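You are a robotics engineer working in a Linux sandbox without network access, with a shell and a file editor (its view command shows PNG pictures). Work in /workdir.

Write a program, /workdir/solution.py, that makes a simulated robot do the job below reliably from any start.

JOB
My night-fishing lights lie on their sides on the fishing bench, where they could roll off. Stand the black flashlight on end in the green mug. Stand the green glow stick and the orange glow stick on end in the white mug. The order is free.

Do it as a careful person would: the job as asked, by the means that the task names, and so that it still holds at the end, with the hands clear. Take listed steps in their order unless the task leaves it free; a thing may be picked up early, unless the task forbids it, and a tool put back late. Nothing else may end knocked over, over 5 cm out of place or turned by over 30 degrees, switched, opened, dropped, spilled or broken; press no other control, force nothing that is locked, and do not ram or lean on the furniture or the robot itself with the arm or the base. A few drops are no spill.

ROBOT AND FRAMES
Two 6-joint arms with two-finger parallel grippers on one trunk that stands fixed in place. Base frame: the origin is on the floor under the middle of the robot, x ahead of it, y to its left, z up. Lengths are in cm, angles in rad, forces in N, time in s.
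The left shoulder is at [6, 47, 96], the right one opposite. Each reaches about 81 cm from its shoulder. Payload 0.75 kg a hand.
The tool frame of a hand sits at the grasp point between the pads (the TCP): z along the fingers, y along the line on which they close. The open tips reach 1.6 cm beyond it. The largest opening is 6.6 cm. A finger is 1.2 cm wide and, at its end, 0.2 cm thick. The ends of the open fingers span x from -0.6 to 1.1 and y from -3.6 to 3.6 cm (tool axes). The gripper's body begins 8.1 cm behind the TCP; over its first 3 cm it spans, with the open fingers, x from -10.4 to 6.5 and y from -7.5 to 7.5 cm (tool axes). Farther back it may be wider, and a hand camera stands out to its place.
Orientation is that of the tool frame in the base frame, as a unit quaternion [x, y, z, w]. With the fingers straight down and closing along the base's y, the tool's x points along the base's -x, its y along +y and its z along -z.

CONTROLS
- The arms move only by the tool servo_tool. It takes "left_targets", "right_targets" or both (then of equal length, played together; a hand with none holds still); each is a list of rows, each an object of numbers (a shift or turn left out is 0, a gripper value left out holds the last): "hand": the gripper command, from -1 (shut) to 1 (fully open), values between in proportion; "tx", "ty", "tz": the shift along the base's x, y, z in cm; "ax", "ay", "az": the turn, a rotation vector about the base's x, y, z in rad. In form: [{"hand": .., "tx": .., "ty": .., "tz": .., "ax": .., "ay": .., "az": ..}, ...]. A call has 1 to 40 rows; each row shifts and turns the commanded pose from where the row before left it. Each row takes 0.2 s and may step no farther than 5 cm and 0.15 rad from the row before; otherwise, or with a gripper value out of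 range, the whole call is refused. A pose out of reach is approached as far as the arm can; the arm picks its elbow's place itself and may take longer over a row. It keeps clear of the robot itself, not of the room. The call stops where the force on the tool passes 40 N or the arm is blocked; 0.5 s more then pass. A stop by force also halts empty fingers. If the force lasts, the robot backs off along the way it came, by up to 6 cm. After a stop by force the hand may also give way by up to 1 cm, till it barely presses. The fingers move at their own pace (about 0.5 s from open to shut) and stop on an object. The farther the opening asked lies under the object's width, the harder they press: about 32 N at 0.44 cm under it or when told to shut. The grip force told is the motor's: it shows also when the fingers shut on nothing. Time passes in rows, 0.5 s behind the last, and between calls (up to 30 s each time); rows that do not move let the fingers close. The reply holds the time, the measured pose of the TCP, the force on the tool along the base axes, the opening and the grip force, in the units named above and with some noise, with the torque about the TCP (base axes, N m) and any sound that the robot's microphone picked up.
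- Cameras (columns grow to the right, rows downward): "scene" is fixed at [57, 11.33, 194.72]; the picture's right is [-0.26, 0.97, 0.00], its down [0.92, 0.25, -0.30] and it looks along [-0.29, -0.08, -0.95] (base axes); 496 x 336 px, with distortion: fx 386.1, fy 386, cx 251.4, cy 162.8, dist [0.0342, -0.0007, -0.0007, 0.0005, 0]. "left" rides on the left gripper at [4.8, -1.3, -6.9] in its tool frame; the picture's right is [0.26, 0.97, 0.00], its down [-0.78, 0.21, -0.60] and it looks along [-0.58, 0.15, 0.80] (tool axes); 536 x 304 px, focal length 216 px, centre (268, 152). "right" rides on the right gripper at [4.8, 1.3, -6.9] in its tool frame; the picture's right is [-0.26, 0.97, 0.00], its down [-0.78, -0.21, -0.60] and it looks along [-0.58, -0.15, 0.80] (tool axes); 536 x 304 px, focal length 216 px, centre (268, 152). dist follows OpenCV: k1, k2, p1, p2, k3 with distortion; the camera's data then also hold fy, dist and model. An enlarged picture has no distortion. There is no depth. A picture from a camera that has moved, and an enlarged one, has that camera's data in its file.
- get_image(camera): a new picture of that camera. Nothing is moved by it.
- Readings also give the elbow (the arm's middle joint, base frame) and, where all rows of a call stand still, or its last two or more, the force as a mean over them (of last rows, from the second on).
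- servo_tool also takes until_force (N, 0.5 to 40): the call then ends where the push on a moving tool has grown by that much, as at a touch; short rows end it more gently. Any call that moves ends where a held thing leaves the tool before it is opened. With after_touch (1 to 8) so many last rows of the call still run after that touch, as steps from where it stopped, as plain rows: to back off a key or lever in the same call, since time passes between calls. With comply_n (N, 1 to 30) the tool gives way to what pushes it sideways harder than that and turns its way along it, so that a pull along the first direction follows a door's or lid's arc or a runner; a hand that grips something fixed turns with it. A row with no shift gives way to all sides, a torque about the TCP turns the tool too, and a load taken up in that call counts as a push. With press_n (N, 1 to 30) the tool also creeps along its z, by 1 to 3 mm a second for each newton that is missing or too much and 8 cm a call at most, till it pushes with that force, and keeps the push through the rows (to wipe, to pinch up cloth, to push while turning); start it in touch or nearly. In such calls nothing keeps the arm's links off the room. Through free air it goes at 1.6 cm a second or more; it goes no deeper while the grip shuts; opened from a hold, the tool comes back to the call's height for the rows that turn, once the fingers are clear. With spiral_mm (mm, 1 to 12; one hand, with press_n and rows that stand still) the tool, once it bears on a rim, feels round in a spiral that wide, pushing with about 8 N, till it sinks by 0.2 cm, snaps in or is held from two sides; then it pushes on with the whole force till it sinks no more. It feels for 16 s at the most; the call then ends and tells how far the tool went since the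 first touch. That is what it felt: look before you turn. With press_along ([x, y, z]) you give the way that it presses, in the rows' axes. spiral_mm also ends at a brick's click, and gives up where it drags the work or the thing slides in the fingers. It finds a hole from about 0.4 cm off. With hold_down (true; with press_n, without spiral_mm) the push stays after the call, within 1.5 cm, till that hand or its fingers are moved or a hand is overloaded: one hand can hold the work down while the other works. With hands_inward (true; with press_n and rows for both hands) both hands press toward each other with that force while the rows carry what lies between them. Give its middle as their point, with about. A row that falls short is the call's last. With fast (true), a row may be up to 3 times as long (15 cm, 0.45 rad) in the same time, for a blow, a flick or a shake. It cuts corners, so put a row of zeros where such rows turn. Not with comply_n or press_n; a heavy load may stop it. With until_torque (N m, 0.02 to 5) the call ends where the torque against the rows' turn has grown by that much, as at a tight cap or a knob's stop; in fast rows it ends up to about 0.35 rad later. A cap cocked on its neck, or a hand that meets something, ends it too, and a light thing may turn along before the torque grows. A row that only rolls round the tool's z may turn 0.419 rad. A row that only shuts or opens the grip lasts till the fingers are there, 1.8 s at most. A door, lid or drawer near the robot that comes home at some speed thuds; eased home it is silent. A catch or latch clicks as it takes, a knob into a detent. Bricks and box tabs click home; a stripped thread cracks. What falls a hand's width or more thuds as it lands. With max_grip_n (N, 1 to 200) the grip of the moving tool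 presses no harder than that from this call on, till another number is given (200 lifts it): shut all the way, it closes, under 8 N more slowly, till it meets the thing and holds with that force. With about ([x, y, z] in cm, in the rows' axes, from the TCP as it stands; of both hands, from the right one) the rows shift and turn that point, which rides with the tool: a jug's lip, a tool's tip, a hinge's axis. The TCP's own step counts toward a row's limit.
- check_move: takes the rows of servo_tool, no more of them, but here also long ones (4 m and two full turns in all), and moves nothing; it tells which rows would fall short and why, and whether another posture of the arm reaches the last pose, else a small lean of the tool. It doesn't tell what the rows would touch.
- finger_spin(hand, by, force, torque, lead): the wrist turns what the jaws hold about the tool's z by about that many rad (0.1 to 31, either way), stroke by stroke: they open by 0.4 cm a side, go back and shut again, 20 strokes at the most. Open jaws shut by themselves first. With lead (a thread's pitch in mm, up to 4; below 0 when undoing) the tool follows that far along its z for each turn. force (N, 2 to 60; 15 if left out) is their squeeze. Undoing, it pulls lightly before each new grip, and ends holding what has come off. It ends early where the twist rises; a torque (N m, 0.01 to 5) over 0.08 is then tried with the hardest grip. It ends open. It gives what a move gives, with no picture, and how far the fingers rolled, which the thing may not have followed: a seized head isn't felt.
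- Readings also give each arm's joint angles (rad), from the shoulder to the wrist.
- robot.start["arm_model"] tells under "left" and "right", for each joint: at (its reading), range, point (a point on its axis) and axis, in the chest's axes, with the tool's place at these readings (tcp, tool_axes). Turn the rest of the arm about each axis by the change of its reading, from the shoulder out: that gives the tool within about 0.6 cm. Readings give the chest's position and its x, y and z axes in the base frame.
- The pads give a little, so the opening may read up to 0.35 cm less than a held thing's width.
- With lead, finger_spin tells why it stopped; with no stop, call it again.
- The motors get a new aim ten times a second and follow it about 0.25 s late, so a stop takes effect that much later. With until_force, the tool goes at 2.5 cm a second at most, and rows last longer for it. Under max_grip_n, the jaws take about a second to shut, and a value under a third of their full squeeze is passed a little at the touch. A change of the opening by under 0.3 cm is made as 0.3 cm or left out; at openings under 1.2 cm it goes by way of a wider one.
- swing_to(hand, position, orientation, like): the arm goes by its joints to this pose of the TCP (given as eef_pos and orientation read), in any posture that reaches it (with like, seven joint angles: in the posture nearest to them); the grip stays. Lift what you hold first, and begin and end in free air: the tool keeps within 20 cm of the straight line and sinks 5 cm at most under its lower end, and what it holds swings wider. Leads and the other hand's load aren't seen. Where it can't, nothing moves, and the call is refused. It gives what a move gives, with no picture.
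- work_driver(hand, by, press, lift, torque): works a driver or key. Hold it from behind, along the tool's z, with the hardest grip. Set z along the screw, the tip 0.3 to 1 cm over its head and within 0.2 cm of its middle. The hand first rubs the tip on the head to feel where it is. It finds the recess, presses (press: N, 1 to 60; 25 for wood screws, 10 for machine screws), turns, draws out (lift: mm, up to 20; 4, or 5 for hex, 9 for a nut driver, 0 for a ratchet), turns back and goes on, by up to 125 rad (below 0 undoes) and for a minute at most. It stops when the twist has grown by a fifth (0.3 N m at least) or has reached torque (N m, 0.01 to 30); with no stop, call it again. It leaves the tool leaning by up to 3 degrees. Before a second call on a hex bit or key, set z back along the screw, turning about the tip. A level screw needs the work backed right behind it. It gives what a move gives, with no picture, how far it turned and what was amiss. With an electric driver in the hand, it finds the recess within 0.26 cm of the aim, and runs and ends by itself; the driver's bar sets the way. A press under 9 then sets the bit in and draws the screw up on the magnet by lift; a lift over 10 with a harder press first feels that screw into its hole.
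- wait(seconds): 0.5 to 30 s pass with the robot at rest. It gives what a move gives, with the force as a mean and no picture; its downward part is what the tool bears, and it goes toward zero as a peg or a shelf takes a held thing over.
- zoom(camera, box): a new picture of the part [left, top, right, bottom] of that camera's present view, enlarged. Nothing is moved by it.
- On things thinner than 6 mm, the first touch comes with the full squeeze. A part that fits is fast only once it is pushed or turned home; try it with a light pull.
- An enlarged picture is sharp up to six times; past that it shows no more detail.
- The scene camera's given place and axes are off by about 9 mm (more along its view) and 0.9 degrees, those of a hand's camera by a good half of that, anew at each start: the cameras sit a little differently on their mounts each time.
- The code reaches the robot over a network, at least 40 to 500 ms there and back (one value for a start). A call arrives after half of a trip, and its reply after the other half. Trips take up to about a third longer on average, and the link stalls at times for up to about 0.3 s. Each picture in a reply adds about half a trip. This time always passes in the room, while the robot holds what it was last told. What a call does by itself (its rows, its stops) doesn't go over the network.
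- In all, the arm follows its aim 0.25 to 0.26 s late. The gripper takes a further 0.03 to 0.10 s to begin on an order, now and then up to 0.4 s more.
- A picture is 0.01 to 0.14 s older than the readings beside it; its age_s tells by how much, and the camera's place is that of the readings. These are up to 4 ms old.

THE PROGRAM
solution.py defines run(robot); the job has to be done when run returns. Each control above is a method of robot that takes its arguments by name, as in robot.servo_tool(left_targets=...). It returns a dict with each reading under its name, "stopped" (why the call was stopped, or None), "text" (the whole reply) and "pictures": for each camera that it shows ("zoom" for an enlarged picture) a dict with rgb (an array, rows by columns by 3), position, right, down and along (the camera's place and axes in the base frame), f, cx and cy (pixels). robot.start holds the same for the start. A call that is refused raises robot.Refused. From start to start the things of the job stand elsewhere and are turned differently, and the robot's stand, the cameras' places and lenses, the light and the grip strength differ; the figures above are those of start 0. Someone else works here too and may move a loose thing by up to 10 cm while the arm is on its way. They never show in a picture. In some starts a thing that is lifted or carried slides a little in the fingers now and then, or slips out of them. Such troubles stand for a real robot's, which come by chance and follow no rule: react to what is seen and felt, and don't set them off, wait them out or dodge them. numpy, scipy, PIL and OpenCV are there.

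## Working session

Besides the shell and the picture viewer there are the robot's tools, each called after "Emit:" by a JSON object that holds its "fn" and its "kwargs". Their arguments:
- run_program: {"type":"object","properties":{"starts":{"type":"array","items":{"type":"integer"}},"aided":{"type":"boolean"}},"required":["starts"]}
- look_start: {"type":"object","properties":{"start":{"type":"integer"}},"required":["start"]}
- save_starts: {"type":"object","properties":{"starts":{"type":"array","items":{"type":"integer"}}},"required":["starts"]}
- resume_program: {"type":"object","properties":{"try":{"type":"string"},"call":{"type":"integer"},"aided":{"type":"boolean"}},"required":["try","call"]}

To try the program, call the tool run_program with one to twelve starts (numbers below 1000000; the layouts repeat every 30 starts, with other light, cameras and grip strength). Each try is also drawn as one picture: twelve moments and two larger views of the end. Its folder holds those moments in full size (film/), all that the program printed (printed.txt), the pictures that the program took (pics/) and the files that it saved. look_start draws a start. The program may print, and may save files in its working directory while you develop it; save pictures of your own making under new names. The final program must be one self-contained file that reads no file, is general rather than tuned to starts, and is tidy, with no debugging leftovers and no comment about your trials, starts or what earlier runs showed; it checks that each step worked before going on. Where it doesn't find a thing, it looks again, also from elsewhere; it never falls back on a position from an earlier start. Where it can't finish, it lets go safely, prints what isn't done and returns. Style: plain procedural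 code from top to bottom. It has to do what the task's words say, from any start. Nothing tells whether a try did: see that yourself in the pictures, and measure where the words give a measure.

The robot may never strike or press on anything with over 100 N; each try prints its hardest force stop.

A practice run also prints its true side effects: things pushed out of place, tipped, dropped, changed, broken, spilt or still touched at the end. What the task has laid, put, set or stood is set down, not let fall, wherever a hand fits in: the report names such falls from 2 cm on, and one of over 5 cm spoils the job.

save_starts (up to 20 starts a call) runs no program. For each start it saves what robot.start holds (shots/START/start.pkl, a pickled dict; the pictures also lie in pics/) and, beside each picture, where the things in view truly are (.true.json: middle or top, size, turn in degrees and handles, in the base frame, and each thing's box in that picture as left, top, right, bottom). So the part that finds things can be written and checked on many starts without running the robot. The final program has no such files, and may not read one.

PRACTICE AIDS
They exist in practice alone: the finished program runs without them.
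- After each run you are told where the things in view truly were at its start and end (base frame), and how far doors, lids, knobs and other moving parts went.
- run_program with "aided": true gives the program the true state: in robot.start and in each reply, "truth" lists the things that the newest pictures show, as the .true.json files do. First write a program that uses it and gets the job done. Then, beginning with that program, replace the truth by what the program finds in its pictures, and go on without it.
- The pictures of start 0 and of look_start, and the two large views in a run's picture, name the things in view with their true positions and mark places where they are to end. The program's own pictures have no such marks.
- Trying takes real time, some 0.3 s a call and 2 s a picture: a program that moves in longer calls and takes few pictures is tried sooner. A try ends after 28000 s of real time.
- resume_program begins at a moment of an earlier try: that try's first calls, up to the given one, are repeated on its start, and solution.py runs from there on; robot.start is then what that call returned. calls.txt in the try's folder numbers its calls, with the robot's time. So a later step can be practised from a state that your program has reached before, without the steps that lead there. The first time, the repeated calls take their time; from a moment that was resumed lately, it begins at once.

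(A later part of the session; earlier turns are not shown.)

Emit:
{"fn": "run_program", "kwargs": {"starts": [120,121,126,133,134,135,139,141,142,143,148,149], "aided": true}}

```text
start 120: the program ran to its end; ended at 217 s after 158 calls; force stops 0; side effects: none; picture: runs/019_start120/film.png
truly, at the start (base frame, cm): flashlight middle [39.4, -29.0, 90.0], turned 99.0 degrees; mug middle [51.1, -28.0, 92.7], turned -100.0 degrees; glow stick middle [46.9, -14.5, 88.7], turned -132.0 degrees; mug middle [46.5, 4.5, 92.7], turned 171.0 degrees; glow stick middle [40.2, 16.4, 88.7], turned 165.0 degrees; aerator switch middle [49.4, 32.5, 98.5], turned to -0.0 degrees (shut 0.0, open 50.0); minnow pail middle [63.1, 32.0, 96.0], turned -90.0 degrees; ice maker start button middle [62.1, -26.0, 94.0], slid to -0.0 (shut 0.0, open 0.4); morel mushroom middle [47.3, -46.8, 89.3], turned 164.0 degrees; ice maker lid middle [72.7, -19.8, 109.4], turned to -0.0 degrees (shut 0.0, open 100.0)
truly, at the end (base frame, cm): flashlight middle [51.4, -26.8, 93.7], turned 98.0 degrees; mug middle [51.1, -27.9, 92.7], turned -100.0 degrees; glow stick middle [47.7, 5.3, 95.7], turned -180.0 degrees; mug middle [46.6, 4.4, 92.7], turned 172.0 degrees; glow stick middle [49.5, 4.2, 95.0], turned 17.0 degrees; aerator switch middle [49.4, 32.5, 98.5], turned to -0.0 degrees (shut 0.0, open 50.0); morel mushroom middle [47.3, -46.8, 89.3], turned 164.0 degrees; morel mushroom middle [47.2, -51.9, 89.3], turned 172.0 degrees; minnow pail middle [63.1, 32.0, 96.0], turned -90.0 degrees; morel mushroom middle [58.3, -47.2, 89.3], turned -163.0 degrees; morel mushroom middle [58.3, -42.1, 89.3], turned -176.0 degrees; morel mushroom middle [58.3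, -51.9, 89.3], turned 172.0 degrees
truly, parts that move: aerator switch turns from 0 (shut) to 50 (open) degrees: -0 at the start, -0 to -0 on the way, -0 at the end; ice maker start button slides from 0 (shut) to 4 (open) mm: -0 at the start, -0 to -0 on the way, -0 at the end; ice maker lid turns from 0 (shut) to 100 (open) degrees: -0 at the start, -0 to -0 on the way, -0 at the end; dehydrator door turns from 0 (shut) to 120 (open) degrees: 0 at the start, 0 to 0 on the way, 0 at the end; camp cabinet third drawer slides from 0 (shut) to 392 (open) mm: 0 at the start, 0 to 0 on the way, 0 at the end; camp cabinet top drawer slides from 0 (shut) to 392 (open) mm: 0 at the start, 0 to 0 on the way, 0 at the end
The flashlight stands in the green mug.
The green stick stands in the white mug.
The orange stick stands in the white mug.

start 121: the program ran to its end; ended at 555 s after 312 calls; force stops 0; side effects: none; picture: runs/019_start121/film.png
truly, at the start (base frame, cm): flashlight middle [35.5, -33.2, 90.0], turned 13.0 degrees; mug middle [41.0, -22.4, 92.7], turned -11.0 degrees; glow stick middle [43.3, -10.7, 88.7], turned 24.0 degrees; mug middle [42.1, 8.9, 92.7], turned -163.0 degrees; glow stick middle [40.6, 24.9, 88.7], turned 121.0 degrees; aerator switch middle [44.4, 37.5, 98.5], turned to -0.0 degrees (shut 0.0, open 50.0); minnow pail middle [58.1, 37.0, 96.0], turned -90.0 degrees; ice maker start button middle [57.1, -21.0, 94.0], slid to -0.0 (shut 0.0, open 0.4); ice maker lid middle [67.7, -14.8, 109.4], turned to -0.0 degrees (shut 0.0, open 100.0); morel mushroom middle [42.3, -41.8, 89.3], turned 164.0 degrees; morel mushroom middle [53.2, -37.1, 89.3], turned -176.0 degrees; morel mushroom middle [42.2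, -46.9, 89.3], turned 172.0 degrees; ice maker middle [68.0, -14.8, 98.2], turned -90.0 degrees; morel mushroom middle [53.3, -42.2, 89.3], turned -163.0 degrees
truly, at the end (base frame, cm): flashlight middle [39.2, -22.5, 93.7], turned 177.0 degrees; mug middle [40.9, -22.5, 92.7], turned -10.0 degrees; glow stick middle [42.0, 9.2, 95.7], turned 121.0 degrees; mug middle [42.1, 8.9, 92.7], turned -163.0 degrees; glow stick middle [44.8, 9.1, 95.7], turned -143.0 degrees; aerator switch middle [44.4, 37.5, 98.5], turned to -0.0 degrees (shut 0.0, open 50.0); morel mushroom middle [42.2, -46.9, 89.3], turned 172.0 degrees; morel mushroom middle [42.3, -41.8, 89.3], turned 164.0 degrees; minnow pail middle [58.1, 37.0, 96.0], turned -90.0 degrees; morel mushroom middle [53.2, -46.9, 89.3], turned 172.0 degrees; morel mushroom middle [53.3, -42.2, 89.3], turned -163.0 degrees; morel mushroom middle [53.2, -37.1, 89.3], turned -176.0 degrees; dehydrator door middle [52.0, -75.4, 103.2], turned to 0.0 degrees (shut 0.0, open 120.0); ice maker start button middle [57.1, -21.0, 94.0], slid to -0.0 (shut 0.0, open 0.4)
truly, parts that move: aerator switch turns from 0 (shut) to 50 (open) degrees: -0 at the start, -0 to -0 on the way, -0 at the end; ice maker start button slides from 0 (shut) to 4 (open) mm: -0 at the start, -0 to -0 on the way, -0 at the end; ice maker lid turns from 0 (shut) to 100 (open) degrees: -0 at the start, -0 to -0 on the way, -0 at the end; dehydrator door turns from 0 (shut) to 120 (open) degrees: 0 at the start, 0 to 0 on the way, 0 at the end; camp cabinet top drawer slides from 0 (shut) to 392 (open) mm: 0 at the start, 0 to 0 on the way, 0 at the end; camp cabinet third drawer slides from 0 (shut) to 392 (open) mm: 0 at the start, 0 to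 0 on the way, 0 at the end; scale hook slides from 0 (shut) to 35 (open) mm: -0 at the start, -0 to -0 on the way, -0 at the end
The flashlight is not where it was.
   STOPPED 48 stopped in row 14 (left hand): the held thing left the tool; the commanded pose is now the measured one
The orange stick is not in the fingers.
The orange stick has slid in the fingers.
The orange stick has slid in the fingers.
The orange stick has slid in the fingers.
The orange stick has slid in the fingers.
   STOPPED 136 stopped in row 6 (right hand): the held thing left the tool; the commanded pose is now the measured one
The flashlight is not in the fingers.
The flashlight has slid in the fingers.
The flashlight stands in the green mug.
The green stick stands in the white mug.
The orange stick stands in the white mug.

start 126: the program ran to its end; ended at 255 s after 198 calls; force stops 0; side effects: bait was pushed out of place; picture: runs/019_start126/film.png
truly, at the start (base frame, cm): flashlight middle [37.7, -30.4, 90.0], turned -71.0 degrees; mug middle [49.9, -22.7, 92.7], turned 77.0 degrees; glow stick middle [38.7, -14.6, 88.7], turned 58.0 degrees; mug middle [45.7, 7.0, 92.7], turned -82.0 degrees; glow stick middle [47.3, 23.2, 88.7], turned 106.0 degrees; aerator switch middle [49.4, 37.5, 98.5], turned to -0.0 degrees (shut 0.0, open 50.0); minnow pail middle [63.1, 37.0, 96.0], turned -90.0 degrees; ice maker start button middle [62.1, -21.0, 94.0], slid to -0.0 (shut 0.0, open 0.4); morel mushroom middle [47.3, -41.8, 89.3], turned 164.0 degrees
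truly, at the end (base frame, cm): flashlight middle [49.8, -24.5, 93.7], turned 87.0 degrees; mug middle [49.9, -22.6, 92.7], turned 79.0 degrees; glow stick middle [42.9, 9.1, 95.7], turned -47.0 degrees; mug middle [45.7, 7.0, 92.7], turned -82.0 degrees; glow stick middle [47.7, 8.7, 95.7], turned -5.0 degrees; morel mushroom middle [47.2, -46.9, 89.3], turned 172.0 degrees; morel mushroom middle [47.3, -41.8, 89.3], turned 164.0 degrees; morel mushroom middle [58.2, -46.9, 89.3], turned 172.0 degrees; morel mushroom middle [58.3, -42.2, 89.3], turned -163.0 degrees; morel mushroom middle [58.2, -37.1, 89.3], turned -176.0 degrees; dehydrator door middle [57.0, -75.4, 103.2], turned to 0.0 degrees (shut 0.0, open 120.0)
truly, parts that move: aerator switch turns from 0 (shut) to 50 (open) degrees: -0 at the start, -0 to -0 on the way, -0 at the end; ice maker start button slides from 0 (shut) to 4 (open) mm: -0 at the start, -0 to -0 on the way, -0 at the end; dehydrator door turns from 0 (shut) to 120 (open) degrees: 0 at the start, 0 to 0 on the way, 0 at the end; ice maker lid turns from 0 (shut) to 100 (open) degrees: -0 at the start, -0 to -0 on the way, -0 at the end; camp cabinet top drawer slides from 0 (shut) to 392 (open) mm: 0 at the start, 0 to 0 on the way, 0 at the end; camp cabinet third drawer slides from 0 (shut) to 392 (open) mm: 0 at the start, 0 to 0 on the way, 0 at the end; scale hook slides from 0 (shut) to 35 (open) mm: -0 at the start, -0 to -0 on the way, -0 at the end
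The flashlight stands in the green mug.
The green stick stands in the white mug.
The orange stick stands in the white mug.

start 133: the program ran to its end; ended at 244 s after 154 calls; force stops 0; side effects: none; picture: runs/019_start133/film.png
truly, at the start (base frame, cm): flashlight middle [34.6, -32.2, 90.0], turned -90.0 degrees; mug middle [43.6, -24.0, 92.7], turned -96.0 degrees; glow stick middle [34.8, -12.2, 88.7], turned -101.0 degrees; mug middle [45.4, 2.8, 92.7], turned -92.0 degrees; glow stick middle [45.5, 17.8, 88.7], turned 137.0 degrees; minnow pail middle [58.1, 37.0, 96.0], turned -90.0 degrees; ice maker start button middle [57.1, -21.0, 94.0], slid to -0.0 (shut 0.0, open 0.4); morel mushroom middle [42.3, -41.8, 89.3], turned 164.0 degrees; ice maker lid middle [67.7, -14.8, 109.4], turned to -0.0 degrees (shut 0.0, open 100.0); morel mushroom middle [53.3, -37.1, 89.3], turned -176.0 degrees; morel mushroom middle [42.2, -46.9, 89.3], turned 172.0 degrees; morel mushroom middle [53.3, -42.2, 89.3], turned -163.0 degrees; ice maker middle [68.0, -14.8, 98.2], turned -90.0 degrees; morel mushroom middle [53.3, -46.9, 89.3], turned 172.0 degrees
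truly, at the end (base frame, cm): flashlight middle [44.0, -22.7, 93.7], turned -76.0 degrees; mug middle [43.6, -24.1, 92.7], turned -97.0 degrees; glow stick middle [44.6, 3.2, 95.7], turned 104.0 degrees; mug middle [45.4, 2.8, 92.7], turned -92.0 degrees; glow stick middle [47.0, 4.0, 95.7], turned -74.0 degrees; morel mushroom middle [42.2, -46.9, 89.3], turned 172.0 degrees; morel mushroom middle [42.3, -41.8, 89.3], turned 164.0 degrees; minnow pail middle [58.1, 37.0, 96.0], turned -90.0 degrees; morel mushroom middle [53.3, -46.9, 89.3], turned 172.0 degrees; morel mushroom middle [53.3, -42.2, 89.3], turned -163.0 degrees; morel mushroom middle [53.3, -37.1, 89.3], turned -176.0 degrees; dehydrator door middle [52.0, -75.4, 103.2], turned to 0.0 degrees (shut 0.0, open 120.0); ice maker start button middle [57.1, -21.0, 94.0], slid to -0.0 (shut 0.0, open 0.4)
truly, parts that move: ice maker start button slides from 0 (shut) to 4 (open) mm: -0 at the start, -0 to -0 on the way, -0 at the end; ice maker lid turns from 0 (shut) to 100 (open) degrees: -0 at the start, -0 to -0 on the way, -0 at the end; dehydrator door turns from 0 (shut) to 120 (open) degrees: 0 at the start, 0 to 0 on the way, 0 at the end; aerator switch turns from 0 (shut) to 50 (open) degrees: -0 at the start, -0 to -0 on the way, -0 at the end; scale hook slides from 0 (shut) to 35 (open) mm: -0 at the start, -0 to -0 on the way, -0 at the end; dehydrator dial turns from 0 (shut) to 160 (open) degrees: 0 at the start, 0 to 0 on the way, 0 at the end
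The flashlight stands in the green mug.
The green stick stands in the white mug.
The orange stick stands in the white mug.

start 134: the program ran to its end; ended at 298 s after 201 calls; force stops 0; side effects: none; picture: runs/019_start134/film.png
truly, at the start (base frame, cm): flashlight middle [40.7, -27.7, 90.0], turned 166.0 degrees; mug middle [37.5, -16.9, 92.7], turned 168.0 degrees; glow stick middle [46.2, -6.4, 88.7], turned -9.0 degrees; mug middle [45.1, 12.3, 92.7], turned -94.0 degrees; glow stick middle [34.9, 25.0, 88.7], turned -174.0 degrees; ice maker start button middle [57.1, -16.0, 94.0], slid to -0.0 (shut 0.0, open 0.4); morel mushroom middle [42.3, -36.8, 89.3], turned 164.0 degrees; ice maker lid middle [67.7, -9.8, 109.4], turned to -0.0 degrees (shut 0.0, open 100.0); morel mushroom middle [53.2, -32.1, 89.3], turned -176.0 degrees; morel mushroom middle [42.2, -41.9, 89.3], turned 172.0 degrees; aerator switch middle [44.4, 42.5, 98.5], turned to -0.0 degrees (shut 0.0, open 50.0)
truly, at the end (base frame, cm): flashlight middle [39.7, -17.0, 93.7], turned -3.0 degrees; mug middle [37.6, -16.9, 92.7], turned 169.0 degrees; glow stick middle [43.2, 14.3, 95.7], turned -56.0 degrees; mug middle [45.1, 12.3, 92.7], turned -94.0 degrees; glow stick middle [46.5, 14.9, 95.7], turned -84.0 degrees; aerator switch middle [44.4, 42.5, 98.5], turned to -0.0 degrees (shut 0.0, open 50.0); morel mushroom middle [42.2, -41.9, 89.3], turned 172.0 degrees; morel mushroom middle [42.3, -36.8, 89.3], turned 164.0 degrees; minnow pail middle [58.1, 42.0, 96.0], turned -90.0 degrees; dehydrator door middle [52.0, -70.4, 103.2], turned to 0.0 degrees (shut 0.0, open 120.0); morel mushroom middle [53.2, -41.9, 89.3], turned 172.0 degrees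; morel mushroom middle [53.3, -37.2, 89.3], turned -163.0 degrees; morel mushroom middle [53.2, -32.1, 89.3], turned -176.0 degrees
truly, parts that move: ice maker start button slides from 0 (shut) to 4 (open) mm: -0 at the start, -0 to -0 on the way, -0 at the end; ice maker lid turns from 0 (shut) to 100 (open) degrees: -0 at the start, -0 to -0 on the way, -0 at the end; aerator switch turns from 0 (shut) to 50 (open) degrees: -0 at the start, -0 to -0 on the way, -0 at the end; dehydrator door turns from 0 (shut) to 120 (open) degrees: 0 at the start, 0 to 0 on the way, 0 at the end; camp cabinet top drawer slides from 0 (shut) to 392 (open) mm: 0 at the start, 0 to 0 on the way, 0 at the end; camp cabinet third drawer slides from 0 (shut) to 392 (open) mm: 0 at the start, 0 to 0 on the way, 0 at the end
The flashlight is not where it was.
The flashlight stands in the green mug.
The green stick stands in the white mug.
The orange stick stands in the white mug.

start 135: the program ran to its end; ended at 207 s after 151 calls; force stops 0; side effects: none; picture: runs/019_start135/film.png
truly, at the start (base frame, cm): flashlight middle [44.1, -28.2, 90.0], turned 2.0 degrees; mug middle [56.5, -16.8, 92.7], turned 124.0 degrees; glow stick middle [44.1, -16.2, 88.7], turned 68.0 degrees; mug middle [48.3, 13.6, 92.7], turned -124.0 degrees; glow stick middle [48.0, 29.1, 88.7], turned -154.0 degrees; aerator switch middle [54.4, 42.5, 98.5], turned to -0.0 degrees (shut 0.0, open 50.0); minnow pail middle [68.1, 42.0, 96.0], turned -90.0 degrees; morel mushroom middle [52.3, -36.8, 89.3], turned 164.0 degrees
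truly, at the end (base frame, cm): flashlight middle [57.6, -18.2, 93.7], turned -43.0 degrees; mug middle [56.5, -16.9, 92.7], turned 125.0 degrees; glow stick middle [48.1, 15.4, 95.7], turned 116.0 degrees; mug middle [48.3, 13.6, 92.7], turned -124.0 degrees; glow stick middle [50.9, 16.1, 95.7], turned -112.0 degrees; aerator switch middle [54.4, 42.5, 98.5], turned to -0.0 degrees (shut 0.0, open 50.0); morel mushroom middle [52.2, -41.9, 89.3], turned 172.0 degrees; morel mushroom middle [52.3, -36.8, 89.3], turned 164.0 degrees; minnow pail middle [68.1, 42.0, 96.0], turned -90.0 degrees; dehydrator door middle [62.0, -70.4, 103.2], turned to 0.0 degrees (shut 0.0, open 120.0); morel mushroom middle [63.3, -41.9, 89.3], turned 172.0 degrees; morel mushroom middle [63.3, -37.2, 89.3], turned -163.0 degrees
truly, parts that move: aerator switch turns from 0 (shut) to 50 (open) degrees: -0 at the start, -0 to -0 on the way, -0 at the end; dehydrator door turns from 0 (shut) to 120 (open) degrees: 0 at the start, 0 to 0 on the way, 0 at the end; ice maker start button slides from 0 (shut) to 4 (open) mm: -0 at the start, -0 to -0 on the way, -0 at the end; ice maker lid turns from 0 (shut) to 100 (open) degrees: -0 at the start, -0 to -0 on the way, -0 at the end; camp cabinet top drawer slides from 0 (shut) to 392 (open) mm: 0 at the start, 0 to 0 on the way, 0 at the end; scale hook slides from 0 (shut) to 35 (open) mm: -0 at the start, -0 to -0 on the way, -0 at the end
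The flashlight stands in the green mug.
The green stick stands in the white mug.
The orange stick stands in the white mug.

start 139: the program ran to its end; ended at 209 s after 148 calls; force stops 0; side effects: none; picture: runs/019_start139/film.png
truly, at the start (base frame, cm): flashlight middle [33.6, -20.2, 90.0], turned -83.0 degrees; mug middle [45.8, -7.7, 92.7], turned 61.0 degrees; glow stick middle [43.5, 5.4, 88.7], turned 168.0 degrees; mug middle [42.1, 21.6, 92.7], turned -61.0 degrees; glow stick middle [43.6, 33.4, 88.7], turned -169.0 degrees; morel mushroom middle [42.3, -26.8, 89.3], turned 164.0 degrees; ice maker start button middle [57.1, -6.0, 94.0], slid to -0.0 (shut 0.0, open 0.4); morel mushroom middle [42.2, -31.9, 89.3], turned 172.0 degrees; morel mushroom middle [53.2, -22.1, 89.3], turned -176.0 degrees; ice maker lid middle [67.7, 0.2, 109.4], turned to -0.0 degrees (shut 0.0, open 100.0); aerator switch middle [44.4, 52.5, 98.5], turned to -0.0 degrees (shut 0.0, open 50.0); morel mushroom middle [53.3, -27.2, 89.3], turned -163.0 degrees; morel mushroom middle [53.2, -31.9, 89.3], turned 172.0 degrees
truly, at the end (base frame, cm): flashlight middle [44.5, -9.3, 93.7], turned 78.0 degrees; mug middle [45.5, -7.7, 92.7], turned 61.0 degrees; glow stick middle [42.8, 23.3, 95.7], turned -46.0 degrees; mug middle [42.1, 21.6, 92.7], turned -61.0 degrees; glow stick middle [38.9, 22.7, 95.7], turned 25.0 degrees; aerator switch middle [44.4, 52.5, 98.5], turned to -0.0 degrees (shut 0.0, open 50.0); dehydrator door middle [52.0, -60.4, 103.2], turned to 0.0 degrees (shut 0.0, open 120.0); minnow pail middle [58.1, 52.0, 96.0], turned -90.0 degrees; morel mushroom middle [42.2, -31.9, 89.3], turned 172.0 degrees;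 morel mushroom middle [42.3, -26.8, 89.3], turned 164.0 degrees; morel mushroom middle [53.2, -31.9, 89.3], turned 172.0 degrees; morel mushroom middle [53.3, -27.2, 89.3], turned -163.0 degrees; food dehydrator middle [69.2, -60.0, 106.7], turned -90.0 degrees; morel mushroom middle [53.2, -22.1, 89.3], turned -176.0 degrees; dehydrator upper tray middle [70.4, -60.0, 104.3], slid to 0.0 (shut 0.0, open 22.0)
truly, parts that move: ice maker start button slides from 0 (shut) to 4 (open) mm: -0 at the start, -0 to -0 on the way, -0 at the end; ice maker lid turns from 0 (shut) to 100 (open) degrees: -0 at the start, -0 to -0 on the way, -0 at the end; aerator switch turns from 0 (shut) to 50 (open) degrees: -0 at the start, -0 to -0 on the way, -0 at the end; dehydrator door turns from 0 (shut) to 120 (open) degrees: 0 at the start, 0 to 0 on the way, 0 at the end; scale hook slides from 0 (shut) to 35 (open) mm: -0 at the start, -0 to -0 on the way, -0 at the end; dehydrator lower tray slides from 0 (shut) to 220 (open) mm: 0 at the start, 0 to 0 on the way, 0 at the end; dehydrator upper tray slides from 0 (shut) to 220 (open) mm: 0 at the start, 0 to 0 on the way, 0 at the end
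The flashlight stands in the green mug.
The green stick stands in the white mug.
The orange stick stands in the white mug.

start 141: the program ran to its end; ended at 263 s after 162 calls; force stops 0; side effects: none; picture: runs/019_start141/film.png
truly, at the start (base frame, cm): flashlight middle [38.2, -20.4, 90.0], turned 53.0 degrees; mug middle [50.5, -19.6, 92.7], turned 92.0 degrees; glow stick middle [42.0, -11.0, 88.7], turned -180.0 degrees; mug middle [39.6, 6.7, 92.7], turned -121.0 degrees; glow stick middle [42.1, 21.9, 88.7], turned -158.0 degrees; aerator switch middle [49.4, 37.5, 98.5], turned to -0.0 degrees (shut 0.0, open 50.0); minnow pail middle [63.1, 37.0, 96.0], turned -90.0 degrees; ice maker start button middle [62.1, -21.0, 94.0], slid to -0.0 (shut 0.0, open 0.4); morel mushroom middle [47.3, -41.8, 89.3], turned 164.0 degrees; ice maker lid middle [72.7, -14.8, 109.4], turned to -0.0 degrees (shut 0.0, open 100.0); morel mushroom middle [58.3, -37.1, 89.3], turned -176.0 degrees; morel mushroom middle [47.2, -46.9, 89.3], turned 172.0 degrees
truly, at the end (base frame, cm): flashlight middle [50.4, -21.1, 93.7], turned -68.0 degrees; mug middle [50.5, -19.5, 92.7], turned 92.0 degrees; glow stick middle [42.2, 8.2, 95.2], turned 27.0 degrees; mug middle [39.6, 6.7, 92.7], turned -121.0 degrees; glow stick middle [38.3, 8.1, 95.7], turned -103.0 degrees; morel mushroom middle [47.2, -46.9, 89.3], turned 172.0 degrees; morel mushroom middle [47.3, -41.8, 89.3], turned 164.0 degrees; morel mushroom middle [58.3, -46.9, 89.3], turned 172.0 degrees; morel mushroom middle [58.3, -42.2, 89.3], turned -163.0 degrees; morel mushroom middle [58.3, -37.1, 89.3], turned -176.0 degrees; dehydrator door middle [57.0, -75.4, 103.2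], turned to 0.0 degrees (shut 0.0, open 120.0)
truly, parts that move: aerator switch turns from 0 (shut) to 50 (open) degrees: -0 at the start, -0 to -0 on the way, -0 at the end; ice maker start button slides from 0 (shut) to 4 (open) mm: -0 at the start, -0 to -0 on the way, -0 at the end; ice maker lid turns from 0 (shut) to 100 (open) degrees: -0 at the start, -0 to -0 on the way, -0 at the end; dehydrator door turns from 0 (shut) to 120 (open) degrees: 0 at the start, 0 to 0 on the way, 0 at the end; camp cabinet top drawer slides from 0 (shut) to 392 (open) mm: 0 at the start, 0 to 0 on the way, 0 at the end; camp cabinet third drawer slides from 0 (shut) to 392 (open) mm: 0 at the start, 0 to 0 on the way, 0 at the end; scale hook slides from 0 (shut) to 35 (open) mm: -0 at the start, -0 to -0 on the way, -0 at the end
The flashlight stands in the green mug.
The green stick stands in the white mug.
The orange stick stands in the white mug.

start 142: the program ran to its end; ended at 271 s after 156 calls; force stops 0; side effects: none; picture: runs/019_start142/film.png
truly, at the start (base frame, cm): flashlight middle [44.1, -31.7, 90.0], turned -109.0 degrees; mug middle [56.4, -24.0, 92.7], turned 16.0 degrees; glow stick middle [56.3, -10.7, 88.7], turned 175.0 degrees; mug middle [48.5, 3.1, 92.7], turned 6.0 degrees; glow stick middle [49.1, 17.6, 88.7], turned 35.0 degrees; morel mushroom middle [52.3, -41.8, 89.3], turned 164.0 degrees; aerator switch middle [54.4, 37.5, 98.5], turned to -0.0 degrees (shut 0.0, open 50.0); ice maker start button middle [67.1, -21.0, 94.0], slid to -0.0 (shut 0.0, open 0.4); morel mushroom middle [52.2, -46.9, 89.3], turned 172.0 degrees
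truly, at the end (base frame, cm): flashlight middle [54.3, -24.6, 93.7], turned -127.0 degrees; mug middle [56.4, -24.0, 92.7], turned 14.0 degrees; glow stick middle [47.8, 3.2, 95.7], turned 32.0 degrees; mug middle [48.5, 3.1, 92.7], turned 6.0 degrees; glow stick middle [44.3, 2.9, 95.7], turned 86.0 degrees; aerator switch middle [54.4, 37.5, 98.5], turned to -0.0 degrees (shut 0.0, open 50.0); morel mushroom middle [52.2, -46.9, 89.3], turned 172.0 degrees; morel mushroom middle [52.3, -41.8, 89.3], turned 164.0 degrees; minnow pail middle [68.1, 37.0, 96.0], turned -90.0 degrees; morel mushroom middle [63.2, -46.9, 89.3], turned 172.0 degrees; morel mushroom middle [63.3, -42.2, 89.3], turned -163.0 degrees; dehydrator door middle [62.0, -75.4, 103.2], turned to 0.0 degrees (shut 0.0, open 120.0); morel mushroom middle [63.2, -37.1, 89.3], turned -176.0 degrees
truly, parts that move: aerator switch turns from 0 (shut) to 50 (open) degrees: -0 at the start, -0 to -0 on the way, -0 at the end; ice maker start button slides from 0 (shut) to 4 (open) mm: -0 at the start, -0 to -0 on the way, -0 at the end; dehydrator door turns from 0 (shut) to 120 (open) degrees: 0 at the start, 0 to 0 on the way, 0 at the end; ice maker lid turns from 0 (shut) to 100 (open) degrees: -0 at the start, -0 to -0 on the way, -0 at the end; camp cabinet top drawer slides from 0 (shut) to 392 (open) mm: 0 at the start, 0 to 0 on the way, 0 at the end; camp cabinet third drawer slides from 0 (shut) to 392 (open) mm: 0 at the start, 0 to 0 on the way, 0 at the end
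The flashlight stands in the green mug.
The green stick stands in the white mug.
The orange stick stands in the white mug.

start 143: the program ran to its end; ended at 218 s after 148 calls; force stops 0; side effects: none; picture: runs/019_start143/film.png
truly, at the start (base frame, cm): flashlight middle [35.8, -33.2, 90.0], turned 79.0 degrees; mug middle [48.2, -25.2, 92.7], turned 24.0 degrees; glow stick middle [35.4, -14.3, 88.7], turned 169.0 degrees; mug middle [38.4, 8.3, 92.7], turned 179.0 degrees; glow stick middle [40.9, 17.4, 88.7], turned -2.0 degrees; minnow pail middle [58.1, 32.0, 96.0], turned -90.0 degrees; ice maker start button middle [57.1, -26.0, 94.0], slid to -0.0 (shut 0.0, open 0.4); ice maker lid middle [67.7, -19.8, 109.4], turned to -0.0 degrees (shut 0.0, open 100.0); morel mushroom middle [42.3, -46.8, 89.3], turned 164.0 degrees; morel mushroom middle [53.2, -42.1, 89.3], turned -176.0 degrees; ice maker middle [68.0, -19.8, 98.2], turned -90.0 degrees; morel mushroom middle [42.2, -51.9, 89.3], turned 172.0 degrees
truly, at the end (base frame, cm): flashlight middle [46.1, -25.2, 93.7], turned -124.0 degrees; mug middle [48.2, -25.2, 92.7], turned 23.0 degrees; glow stick middle [41.3, 8.3, 95.7], turned -165.0 degrees; mug middle [38.4, 8.3, 92.7], turned 179.0 degrees; glow stick middle [38.9, 7.8, 95.7], turned 0.0 degrees; morel mushroom middle [42.3, -46.8, 89.3], turned 164.0 degrees; morel mushroom middle [42.2, -51.9, 89.3], turned 172.0 degrees; minnow pail middle [58.1, 32.0, 96.0], turned -90.0 degrees; morel mushroom middle [53.3, -47.2, 89.3], turned -163.0 degrees; morel mushroom middle [53.2, -51.9, 89.3], turned 172.0 degrees; morel mushroom middle [53.2, -42.1, 89.3], turned -176.0 degrees; dehydrator door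 middle [52.0, -80.4, 103.2], turned to 0.0 degrees (shut 0.0, open 120.0); ice maker start button middle [57.1, -26.0, 94.0], slid to -0.0 (shut 0.0, open 0.4)
truly, parts that move: ice maker start button slides from 0 (shut) to 4 (open) mm: -0 at the start, -0 to -0 on the way, -0 at the end; ice maker lid turns from 0 (shut) to 100 (open) degrees: -0 at the start, -0 to -0 on the way, -0 at the end; dehydrator door turns from 0 (shut) to 120 (open) degrees: 0 at the start, 0 to 0 on the way, 0 at the end; camp cabinet top drawer slides from 0 (shut) to 392 (open) mm: 0 at the start, 0 to 0 on the way, 0 at the end; camp cabinet third drawer slides from 0 (shut) to 392 (open) mm: 0 at the start, 0 to 0 on the way, 0 at the end; scale hook slides from 0 (shut) to 35 (open) mm: -0 at the start, -0 to -0 on the way, -0 at the end; aerator switch turns from 0 (shut) to 50 (open) degrees: -0 at the start, -0 to -0 on the way, -0 at the end
The flashlight stands in the green mug.
The green stick stands in the white mug.
The orange stick stands in the white mug.

start 148: the program ran to its end; ended at 298 s after 217 calls; force stops 0; side effects: none; picture: runs/019_start148/film.png
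truly, at the start (base frame, cm): flashlight middle [39.4, -36.1, 90.0], turned -89.0 degrees; mug middle [52.4, -21.6, 92.7], turned -100.0 degrees; glow stick middle [43.7, -21.9, 88.7], turned 82.0 degrees; mug middle [50.9, 5.8, 92.7], turned 42.0 degrees; glow stick middle [53.6, 18.1, 88.7], turned -27.0 degrees; aerator switch middle [49.4, 37.5, 98.5], turned to -0.0 degrees (shut 0.0, open 50.0); minnow pail middle [63.1, 37.0, 96.0], turned -90.0 degrees; morel mushroom middle [47.3, -41.8, 89.3], turned 164.0 degrees; morel mushroom middle [47.2, -46.9, 89.3], turned 172.0 degrees; ice maker start button middle [62.1, -21.0, 94.0], slid to -0.0 (shut 0.0, open 0.4); morel mushroom middle [58.3, -37.1, 89.3], turned -176.0 degrees
truly, at the end (base frame, cm): flashlight middle [53.1, -19.8, 93.7], turned 106.0 degrees; mug middle [52.4, -21.6, 92.7], turned -100.0 degrees; glow stick middle [50.9, 5.0, 95.7], turned 114.0 degrees; mug middle [50.9, 5.8, 92.7], turned 42.0 degrees; glow stick middle [48.9, 3.6, 95.0], turned 82.0 degrees; aerator switch middle [49.4, 37.5, 98.5], turned to -0.0 degrees (shut 0.0, open 50.0); morel mushroom middle [47.2, -46.9, 89.3], turned 172.0 degrees; morel mushroom middle [47.3, -41.8, 89.3], turned 164.0 degrees; minnow pail middle [63.1, 37.0, 96.0], turned -90.0 degrees; morel mushroom middle [58.3, -46.9, 89.3], turned 172.0 degrees; morel mushroom middle [58.3, -42.2, 89.3], turned -163.0 degrees; morel mushroom middle [58.3, -37.1, 89.3], turned -176.0 degrees; dehydrator door middle [57.0, -75.4, 103.2], turned to 0.0 degrees (shut 0.0, open 120.0)
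truly, parts that move: aerator switch turns from 0 (shut) to 50 (open) degrees: -0 at the start, -0 to -0 on the way, -0 at the end; ice maker start button slides from 0 (shut) to 4 (open) mm: -0 at the start, -0 to -0 on the way, -0 at the end; dehydrator door turns from 0 (shut) to 120 (open) degrees: 0 at the start, 0 to 0 on the way, 0 at the end; ice maker lid turns from 0 (shut) to 100 (open) degrees: -0 at the start, -0 to -0 on the way, -0 at the end; scale hook slides from 0 (shut) to 35 (open) mm: -0 at the start, -0 to -0 on the way, -0 at the end
The white mug doesn't show below the green stick.
The white mug doesn't show below the green stick.
The flashlight stands in the green mug.
The green stick stands in the white mug.
The orange stick stands in the white mug.

start 149: the program ran to its end; ended at 206 s after 150 calls; force stops 0; side effects: none; picture: runs/019_start149/film.png
truly, at the start (base frame, cm): flashlight middle [44.5, -38.2, 90.0], turned -150.0 degrees; mug middle [54.1, -25.2, 92.7], turned 67.0 degrees; glow stick middle [56.0, -10.9, 88.7], turned 13.0 degrees; mug middle [46.3, 2.3, 92.7], turned -78.0 degrees; glow stick middle [48.9, 16.3, 88.7], turned 126.0 degrees; aerator switch middle [54.4, 32.5, 98.5], turned to -0.0 degrees (shut 0.0, open 50.0); minnow pail middle [68.1, 32.0, 96.0], turned -90.0 degrees
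truly, at the end (base frame, cm): flashlight middle [53.1, -26.3, 93.7], turned 90.0 degrees; mug middle [54.1, -25.0, 92.7], turned 66.0 degrees; glow stick middle [43.4, 4.0, 95.7], turned -44.0 degrees; mug middle [46.3, 2.3, 92.7], turned -78.0 degrees; glow stick middle [48.3, 4.3, 95.7], turned 21.0 degrees; aerator switch middle [54.4, 32.5, 98.5], turned to -0.0 degrees (shut 0.0, open 50.0); morel mushroom middle [52.3, -46.8, 89.3], turned 164.0 degrees; morel mushroom middle [52.2, -51.9, 89.3], turned 172.0 degrees; morel mushroom middle [63.3, -47.2, 89.3], turned -163.0 degrees; morel mushroom middle [63.2, -51.9, 89.3], turned 172.0 degrees; morel mushroom middle [63.2, -42.1, 89.3], turned -176.0 degrees; minnow pail middle [68.1, 32.0, 96.0], turned -90.0 degrees
truly, parts that move: aerator switch turns from 0 (shut) to 50 (open) degrees: -0 at the start, -0 to -0 on the way, -0 at the end; ice maker start button slides from 0 (shut) to 4 (open) mm: -0 at the start, -0 to -0 on the way, -0 at the end; ice maker lid turns from 0 (shut) to 100 (open) degrees: -0 at the start, -0 to -0 on the way, -0 at the end; camp cabinet top drawer slides from 0 (shut) to 392 (open) mm: 0 at the start, 0 to 0 on the way, 0 at the end; scale hook slides from 0 (shut) to 35 (open) mm: -0 at the start, -0 to -0 on the way, -0 at the end; dehydrator door turns from 0 (shut) to 120 (open) degrees: 0 at the start, 0 to 0 on the way, 0 at the end; camp cabinet third drawer slides from 0 (shut) to 392 (open) mm: 0 at the start, 0 to 0 on the way, 0 at the end
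The flashlight stands in the green mug.
The green stick stands in the white mug.
The orange stick stands in the white mug.
```

View /workdir/runs/019_start126/film.png

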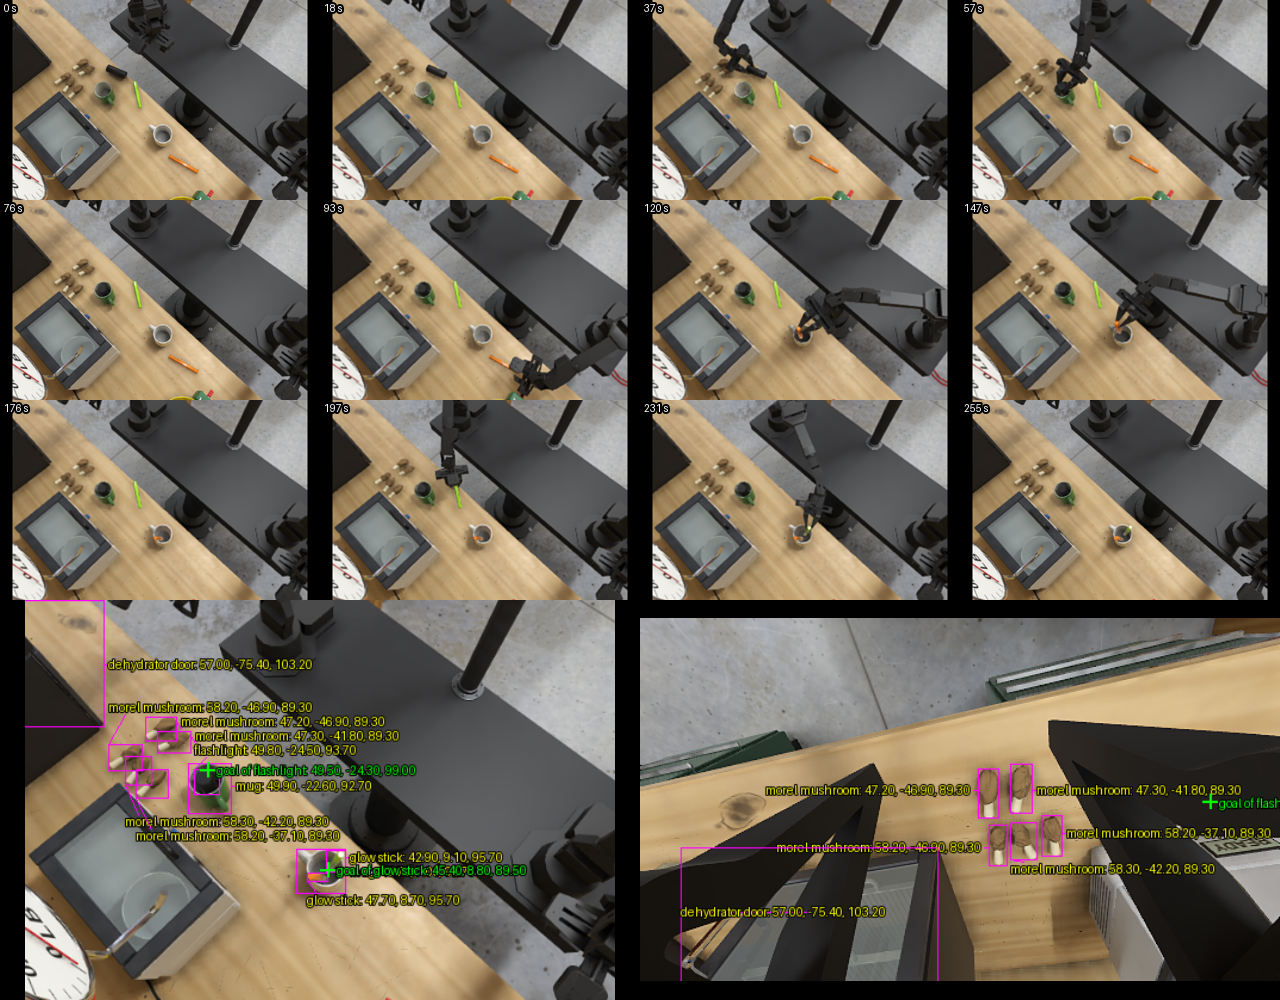

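```bash
cd /workdir && grep -vE "fit_light|fit_mug|see_held|mug_below" runs/019_start126/dev.txt | cut -c1-200; grep -l bait -r runs/*/ --include=*.txt --include=*.json | head; grep -l bait -r shots --include=*.json | head; python dev/t_rel.py '019*' | grep flashlight
```

```text
[8] survey: {'green mug': ([ 50.91, -23.56,  97.5 ]), 'white mug': ([46.48,  9.35, 97.5 ]), 'flashlight': ([ 39.44, -29.68,  89.9 ]), 'orange stick': ([48.35, 23.74, 88.7 ]), 'green stick': ([ 40.12, 
[9] swing: True [ 46.13 -23.75 109.3 ] q [ 0.53  0.42  0.86 -0.02  1.87  0.53]
[10] locate_mug: [ 49.62 -24.63  97.73] twist [-1.    0.27 -0.01]
[11] swing: True [ 29.7  -46.88 116.41] q [-0.   -0.35  1.58  0.01  1.91  0.  ]
[11] calibrate_scene: True [-1.29 -1.07  0.  ] [np.float64(0.89), np.float64(0.73)]
[11] plan_next: flashlight right direct True slant 52 inset 1.8 y [0. 1. 0.] score 5.0 lift [ 6. -3. 13.]
[12] set_fingers: 6.6 -> 6.59 at [ 29.57 -46.97 116.34] F [10.8, 1.9, 8.6] play [ 4. 16. 10.  4.  4.  4.]
[13] swing: True [ 43.13 -44.63  99.38] q [-0.23  0.28  1.58  0.57  1.7  -2.17]
[15] go_to: True [ 40.79 -39.14  94.94] err [-0.4   0.05 -0.04] 0.9 misses [0.4]
[17] go_to: True [ 39.73 -35.92  92.26] err [-0.32  0.05  0.05] 0.4 misses [0.33]
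[20] go_to: True [ 39.06 -34.5   91.01] err [-0.05 -0.01 -0.13] 0.4 misses [0.35, 0.14]
[21] set_fingers: 5.1 -> 5.11 at [ 38.97 -34.42  90.81] F [-11.5, -2.3, 1.1] play [ 4.   16.43 10.    4.    4.    4.39]
[24] touch_down: z-nominal [4.48, 1.89, 0.94, 0.46, 0.39, -0.02, -0.24, -0.25] Fz [0.4, 6.4, 5.8, -2.2]
[25] set_fingers: 0.0 -> 3.89 at [ 38.75 -33.65  90.17] F [-0.1, -0.1, -2.2] play [ 4.   16.43 10.    4.    4.    3.13]
[28] swing: True [ 40.4  -36.69 110.63] q [ 0.42 -0.38  1.93 -0.27  1.   -2.67]
[29] locate_mug: [ 50.85 -24.21  98.06] twist [-0.52  0.08 -0.39]
[30] swing: True [ 50.13 -24.22 109.18] q [ 0.67  0.02  1.68 -0.71  0.8  -2.18]
[34] go_to: True [ 49.28 -23.61 108.99] err [0.08 0.09 0.12] 0.2 misses [0.52, 0.36, 0.17]
[38] go_to: True [ 49.26 -23.59 105.03] err [ 0.11 -0.05  0.01] 0.1 misses [0.54, 0.32, 0.12]
[41] go_to: True [ 49.2  -23.7   99.69] err [-0.09 -0.11 -0.2 ] 0.2 misses [0.54, 0.25]
[47] touch_down: z-nominal [6.05, 0.67, 0.5, 0.02, -0.25, -0.5, -0.71, -0.85, -0.85] Fz [4.4, 5.4, 7.1, -6.0]
[47] lower_into_mug: True
[48] set_fingers: 5.0 -> 4.96 at [ 49.25 -23.68  98.25] F [-4.0, -5.4, -6.0] play [ 3.05 16.38  9.84  4.69  2.37  5.28]
[50] set_fingers: 6.6 -> 6.59 at [ 45.37 -23.68 101.52] F [11.9, 9.0, -2.3] play [ 3.05 16.38  9.84  4.69  2.37  5.28]
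[51] locate_mug: [ 49.72 -23.69  97.89] twist [-1.14 -1.49 -1.15]
[51] note_if_standing: True
[52] swing: True [ 30.22 -47.12 116.91] q [ 0.01 -0.3   1.51 -0.02  1.97  0.02]
[53] set_fingers: 6.6 -> 6.59 at [ 30.2  -47.12 116.95] F [0.3, 0.0, -9.0] play [ 3.05 16.38  9.84  4.69  2.37  5.28]
[59] survey: {'green mug': ([ 49.66, -24.53,  97.5 ]), 'white mug': ([45.19,  8.28, 97.5 ]), 'flashlight': ([ 49.84, -24.15,  93.58]), 'orange stick': ([47.06, 22.65, 88.7 ]), 'green stick': ([ 38.82,
[59] plan_next: orange stick left direct True slant 60 inset 3.0 y [0. 1. 0.] score 5.0 lift [ 6.  0. 13.]
[60] set_fingers: 4.0 -> 4.0 at [ 29.64  46.97 116.05] F None play [ 4. 16. 10.  4.  4.  4.]
[61] swing: True [43.07 35.99 99.67] q [ 0.04  0.01  1.86  0.55  1.18 -1.45]
[64] go_to: True [46.1  31.17 95.99] err [-0.22 -0.29 -0.04] 0.4 misses [1.0, 0.36]
[68] go_to: True [46.18 29.54 93.31] err [ 0.03  0.16 -0.1 ] 0.3 misses [0.43, 0.51, 0.19]
[72] go_to: True [46.47 28.43 91.63] err [-0.04  0.05 -0.07] 0.4 misses [0.33, 0.23, 0.1]
[73] set_fingers: 2.7 -> 2.7 at [46.49 28.49 91.57] F [-16.2, 3.0, 2.0] play [ 1.78 20.2   7.79  4.82  3.85  2.52]
[79] touch_down: z-nominal [0.89, 0.53, 0.62, 0.63, -0.05, -0.26, -0.45, -0.48, -0.47, -0.4] Fz [6.7, 7.9, 14.1, -1.7]
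[80] set_fingers: 0.0 -> 1.44 at [46.97 27.19 90.55] F [-10.4, 3.7, -1.7] play [ 1.78 20.2   7.79  2.06  4.64  2.31]
[83] swing: True [ 40.94  22.46 113.57] q [ 0.77 -0.19  1.72 -0.42  0.97 -2.48]
[84] locate_mug: [44.57  7.27 98.29] twist [0.35 0.28 0.34]
[85] swing: True [ 45.72   7.55 111.41] q [ 0.99  0.22  1.41 -0.87  0.86 -2.02]
[89] go_to: True [ 46.39   9.76 111.4 ] err [-0.02  0.09  0.18] 0.4 misses [0.3, 0.2]
[94] go_to: True [ 45.63   8.73 110.64] err [-0.14 -0.11 -0.24] 0.5 misses [0.47, 0.56, 0.3]
[97] go_to: True [ 46.48   9.79 110.35] err [-0.17  0.01  0.09] 0.4 misses [0.19]
[101] go_to: True [ 45.74   8.77 110.44] err [ 0.    0.05 -0.08] 0.8 misses [0.5, 0.09]
[105] go_to: True [ 46.22   9.55 110.34] err [-0.02  0.09 -0.02] 0.3 misses [0.27, 0.1]
[109] go_to: True [ 45.75   8.87 106.61] err [ 0.07 -0.05 -0.01] 0.4 misses [0.27, 0.09]
[109] lower_into_mug: False
[111] swing: True [ 41.25  22.8  114.43] q [ 0.75 -0.2   1.71 -0.41  0.96 -2.53]
[112] locate_mug: [44.54  7.88 98.78] twist [0.71 0.33 0.7 ]
[113] swing: True [ 45.59   7.86 112.15] q [ 1.04  0.32  1.25 -0.94  1.12 -1.9 ]
[116] go_to: True [ 46.35   9.19 111.06] err [-0.07  0.2  -0.11] 0.2 misses [0.24]
[121] go_to: True [ 46.5    9.21 107.04] err [ 0.06 -0.05 -0.04] 0.1 misses [0.52, 0.39, 0.09]
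[124] go_to: True [ 45.75   8.87 107.09] err [ 0.02 -0.08  0.08] 0.4 misses [0.3, 0.11]
[126] go_to: True [ 45.73   8.88 101.83] err [-0.01  0.15  0.09] 0.4 misses [0.17]
[134] touch_down: z-nominal [0.79, 0.02, -0.25, -0.6, -0.85, -1.11, -1.3, -1.51, -1.52] Fz [6.7, 6.7, 6.6, -3.1]
[134] lower_into_mug: True
[135] set_fingers: 2.5 -> 2.55 at [45.77  8.89 99.6 ] F [-1.9, 5.5, -3.1] play [ 2.18 21.17  8.55  4.65  2.75  2.54]
[137] set_fingers: 6.6 -> 6.55 at [ 41.72   8.9  102.87] F [10.2, -15.0, -1.1] play [ 2.18 21.17  8.55  4.65  2.75  2.54]
[138] locate_mug: [44.66  9.07 97.27] twist [1.65 0.96 1.97]
[138] note_if_standing: True
[139] swing: True [ 30.53  47.45 117.62] q [ 0.   -0.28  1.47 -0.03  1.99  0.02]
[140] set_fingers: 6.6 -> 6.55 at [ 30.51  47.46 117.59] F [11.6, -1.1, 9.3] play [ 2.18 21.17  8.55  4.65  2.75  2.54]
[145] survey: {'green mug': ([ 49.66, -24.53,  97.5 ]), 'white mug': ([45.19,  8.28, 97.5 ]), 'flashlight': ([ 49.84, -24.15,  93.58]), 'orange stick': ([48.46,  8.3 , 95.71]), 'green stick': ([ 38.82
[145] plan_next: green stick right direct True slant 67 inset 3.0 y [0. 1. 0.] score 4.7 lift [ 9.  3. 13.]
[146] set_fingers: 4.0 -> 4.0 at [ 29.93 -47.16 117.53] F None play [ 3.05 16.38  9.84  4.69  2.37  5.28]
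[147] swing: True [ 31.64 -25.95 100.07] q [ 0.59 -0.27  2.1   0.2   1.   -0.52]
[149] go_to: True [ 34.22 -22.32  96.29] err [-0.03  0.13  0.19] 0.7 misses [0.23]
[151] go_to: True [ 35.35 -20.02  93.  ] err [-0.12  0.    0.02] 0.5 misses [0.13]
[153] go_to: True [ 36.05 -18.72  90.84] err [-0.14 -0.02 -0.02] 0.3 misses [0.14]
[154] set_fingers: 2.7 -> 2.7 at [ 36.05 -18.61  90.85] F [-9.0, -9.9, 1.1] play [ 3.05 16.38  9.84  1.74  2.37  5.28]
[159] touch_down: z-nominal [2.94, 0.74, 0.77, 0.02, -0.14, -0.29, -0.26, -0.28] Fz [1.6, 3.8, 9.1, -1.0]
[160] set_fingers: 0.0 -> 1.44 at [ 36.51 -18.14  89.82] F [-2.8, -2.3, -1.0] play [ 2.39 16.38  9.84  4.16  2.37  5.72]
[163] swing: True [ 39.51  -6.3  112.77] q [ 1.06  0.1   1.49 -0.68  0.86 -2.26]
[164] locate_mug: [45.92 11.26 97.9 ] twist [ 0.72 -0.77  0.95]
[165] swing: True [ 42.49  10.56 111.59] q [ 1.17  0.61  0.91 -0.96  0.73 -2.1 ]
[170] go_to: True [ 41.69   9.38 110.46] err [ 0.01  0.01 -0.08] 0.3 misses [0.92, 0.26, 0.08]
[175] go_to: True [ 41.66   9.57 106.52] err [0.09 0.01 0.25] 0.6 misses [0.86, 0.56, 0.26]
[178] go_to: True [ 41.37   9.42 107.09] err [-0.03  0.18  0.11] 0.3 misses [1.03, 0.22]
[182] go_to: True [ 41.46   9.5  101.22] err [0.08 0.06 0.04] 0.3 misses [0.93, 0.33, 0.11]
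[187] touch_down: z-nominal [6.68, 1.22, 0.37, 0.74, -0.19, -0.37, -0.37, -0.37, -0.36] Fz [5.7, 6.6, 5.2, -1.8]
[187] lower_into_mug: True
[188] set_fingers: 2.5 -> 2.55 at [ 41.26   9.4  100.07] F [-2.8, -9.6, -1.8] play [ 1.94 17.91  5.86  1.99  2.84  1.91]
[190] set_fingers: 6.6 -> 6.55 at [ 37.56   7.25 101.95] F [8.5, 19.3, -1.9] play [ 1.94 17.91  5.86  1.99  2.84  1.91]
[191] locate_mug: [44.98  9.64 97.73] twist [-0.4  -1.93 -1.98]
[191] note_if_standing: True
[193] swing: True [ 30.12 -47.59 117.94] q [-0.02 -0.28  1.46 -0.01  2.02 -0.01]
[194] set_fingers: 6.6 -> 6.55 at [ 30.08 -47.57 117.89] F [11.2, 0.3, 10.8] play [ 1.94 17.91  5.86  1.99  2.84  1.91]
[198] survey: {'green mug': ([ 49.66, -24.54,  97.5 ]), 'white mug': ([45.19,  8.28, 97.5 ]), 'flashlight': ([ 49.84, -24.15,  93.58]), 'orange stick': ([48.46,  8.3 , 95.71]), 'green stick': ([42.37,
!! The flashlight stands in the green mug.
!! The green stick stands in the white mug.
!! The orange stick stands in the white mug.
real time 633 cpu 34
019_start120 flashlight height 0.89 mug moved 0.10 ominal [6.1, 6.02, 0.55, 0.77, -0.08, -0.17, -0.19, -0.19, -0.19] Fz [5.9, 7.5, 9.0, -4.7]
019_start121 flashlight height 0.94 mug moved 0.14 n: z-nominal [10.08, 6.19, 0.78, 0.01, -0.29, -0.3, -0.33, -0.37] Fz [5.6, 7.6, 10.3, 0.7]
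019_start126 flashlight height 0.70 mug moved 0.10 nominal [6.05, 0.67, 0.5, 0.02, -0.25, -0.5, -0.71, -0.85, -0.85] Fz [4.4, 5.4, 7.1, -6.0]
019_start133 flashlight height 0.37 mug moved 0.10 inal [5.96, 0.59, 0.69, -0.04, -0.27, -0.42, -0.45, -0.47, -0.47] Fz [5.7, 7.9, 9.8, -3.8]
019_start134 flashlight height 0.93 mug moved 0.10 inal [5.88, 0.56, 0.57, -0.06, -0.35, -0.59, -0.63, -0.63, -0.59] Fz [4.0, 8.2, 9.9, -5.8]
019_start135 flashlight height 1.33 mug moved 0.10 minal [6.13, 0.67, 0.63, 0.01, -0.16, -0.42, -0.61, -0.73, -0.74] Fz [4.9, 4.9, 5.3, -2.1]
019_start139 flashlight height 1.14 mug moved 0.30 nominal [6.01, 0.6, 0.73, 0.12, -0.2, -0.39, -0.45, -0.45, -0.45] Fz [4.7, 6.8, 8.6, -3.9]
019_start141 flashlight height 1.49 mug moved 0.10 wn: z-nominal [6.06, 5.98, 0.83, 0.71, -0.1, -0.13, -0.14, -0.13] Fz [6.1, 6.9, 7.9, -2.1]
019_start142 flashlight height 1.66 mug moved 0.00 ] touch_down: z-nominal [10.36, 9.91, 5.84, 0.8, 0.29, 0.29, 0.3] Fz [4.1, 7.4, 7.5, -6.9]
019_start143 flashlight height 1.53 mug moved 0.00 -nominal [6.24, 5.96, 0.93, 0.55, -0.04, -0.3, -0.4, -0.4, -0.41] Fz [5.9, 6.6, 7.7, -3.4]
019_start148 flashlight height 0.98 mug moved 0.00 ominal [5.82, 0.67, 0.84, 0.06, -0.25, -0.44, -0.62, -0.63, -0.6] Fz [4.5, 5.0, 7.5, -0.9]
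019_start149 flashlight height 0.97 mug moved 0.20 minal [5.87, 0.77, 0.59, 0.23, -0.01, -0.25, -0.25, -0.26, -0.26] Fz [6.3, 6.8, 9.3, -2.9]
```

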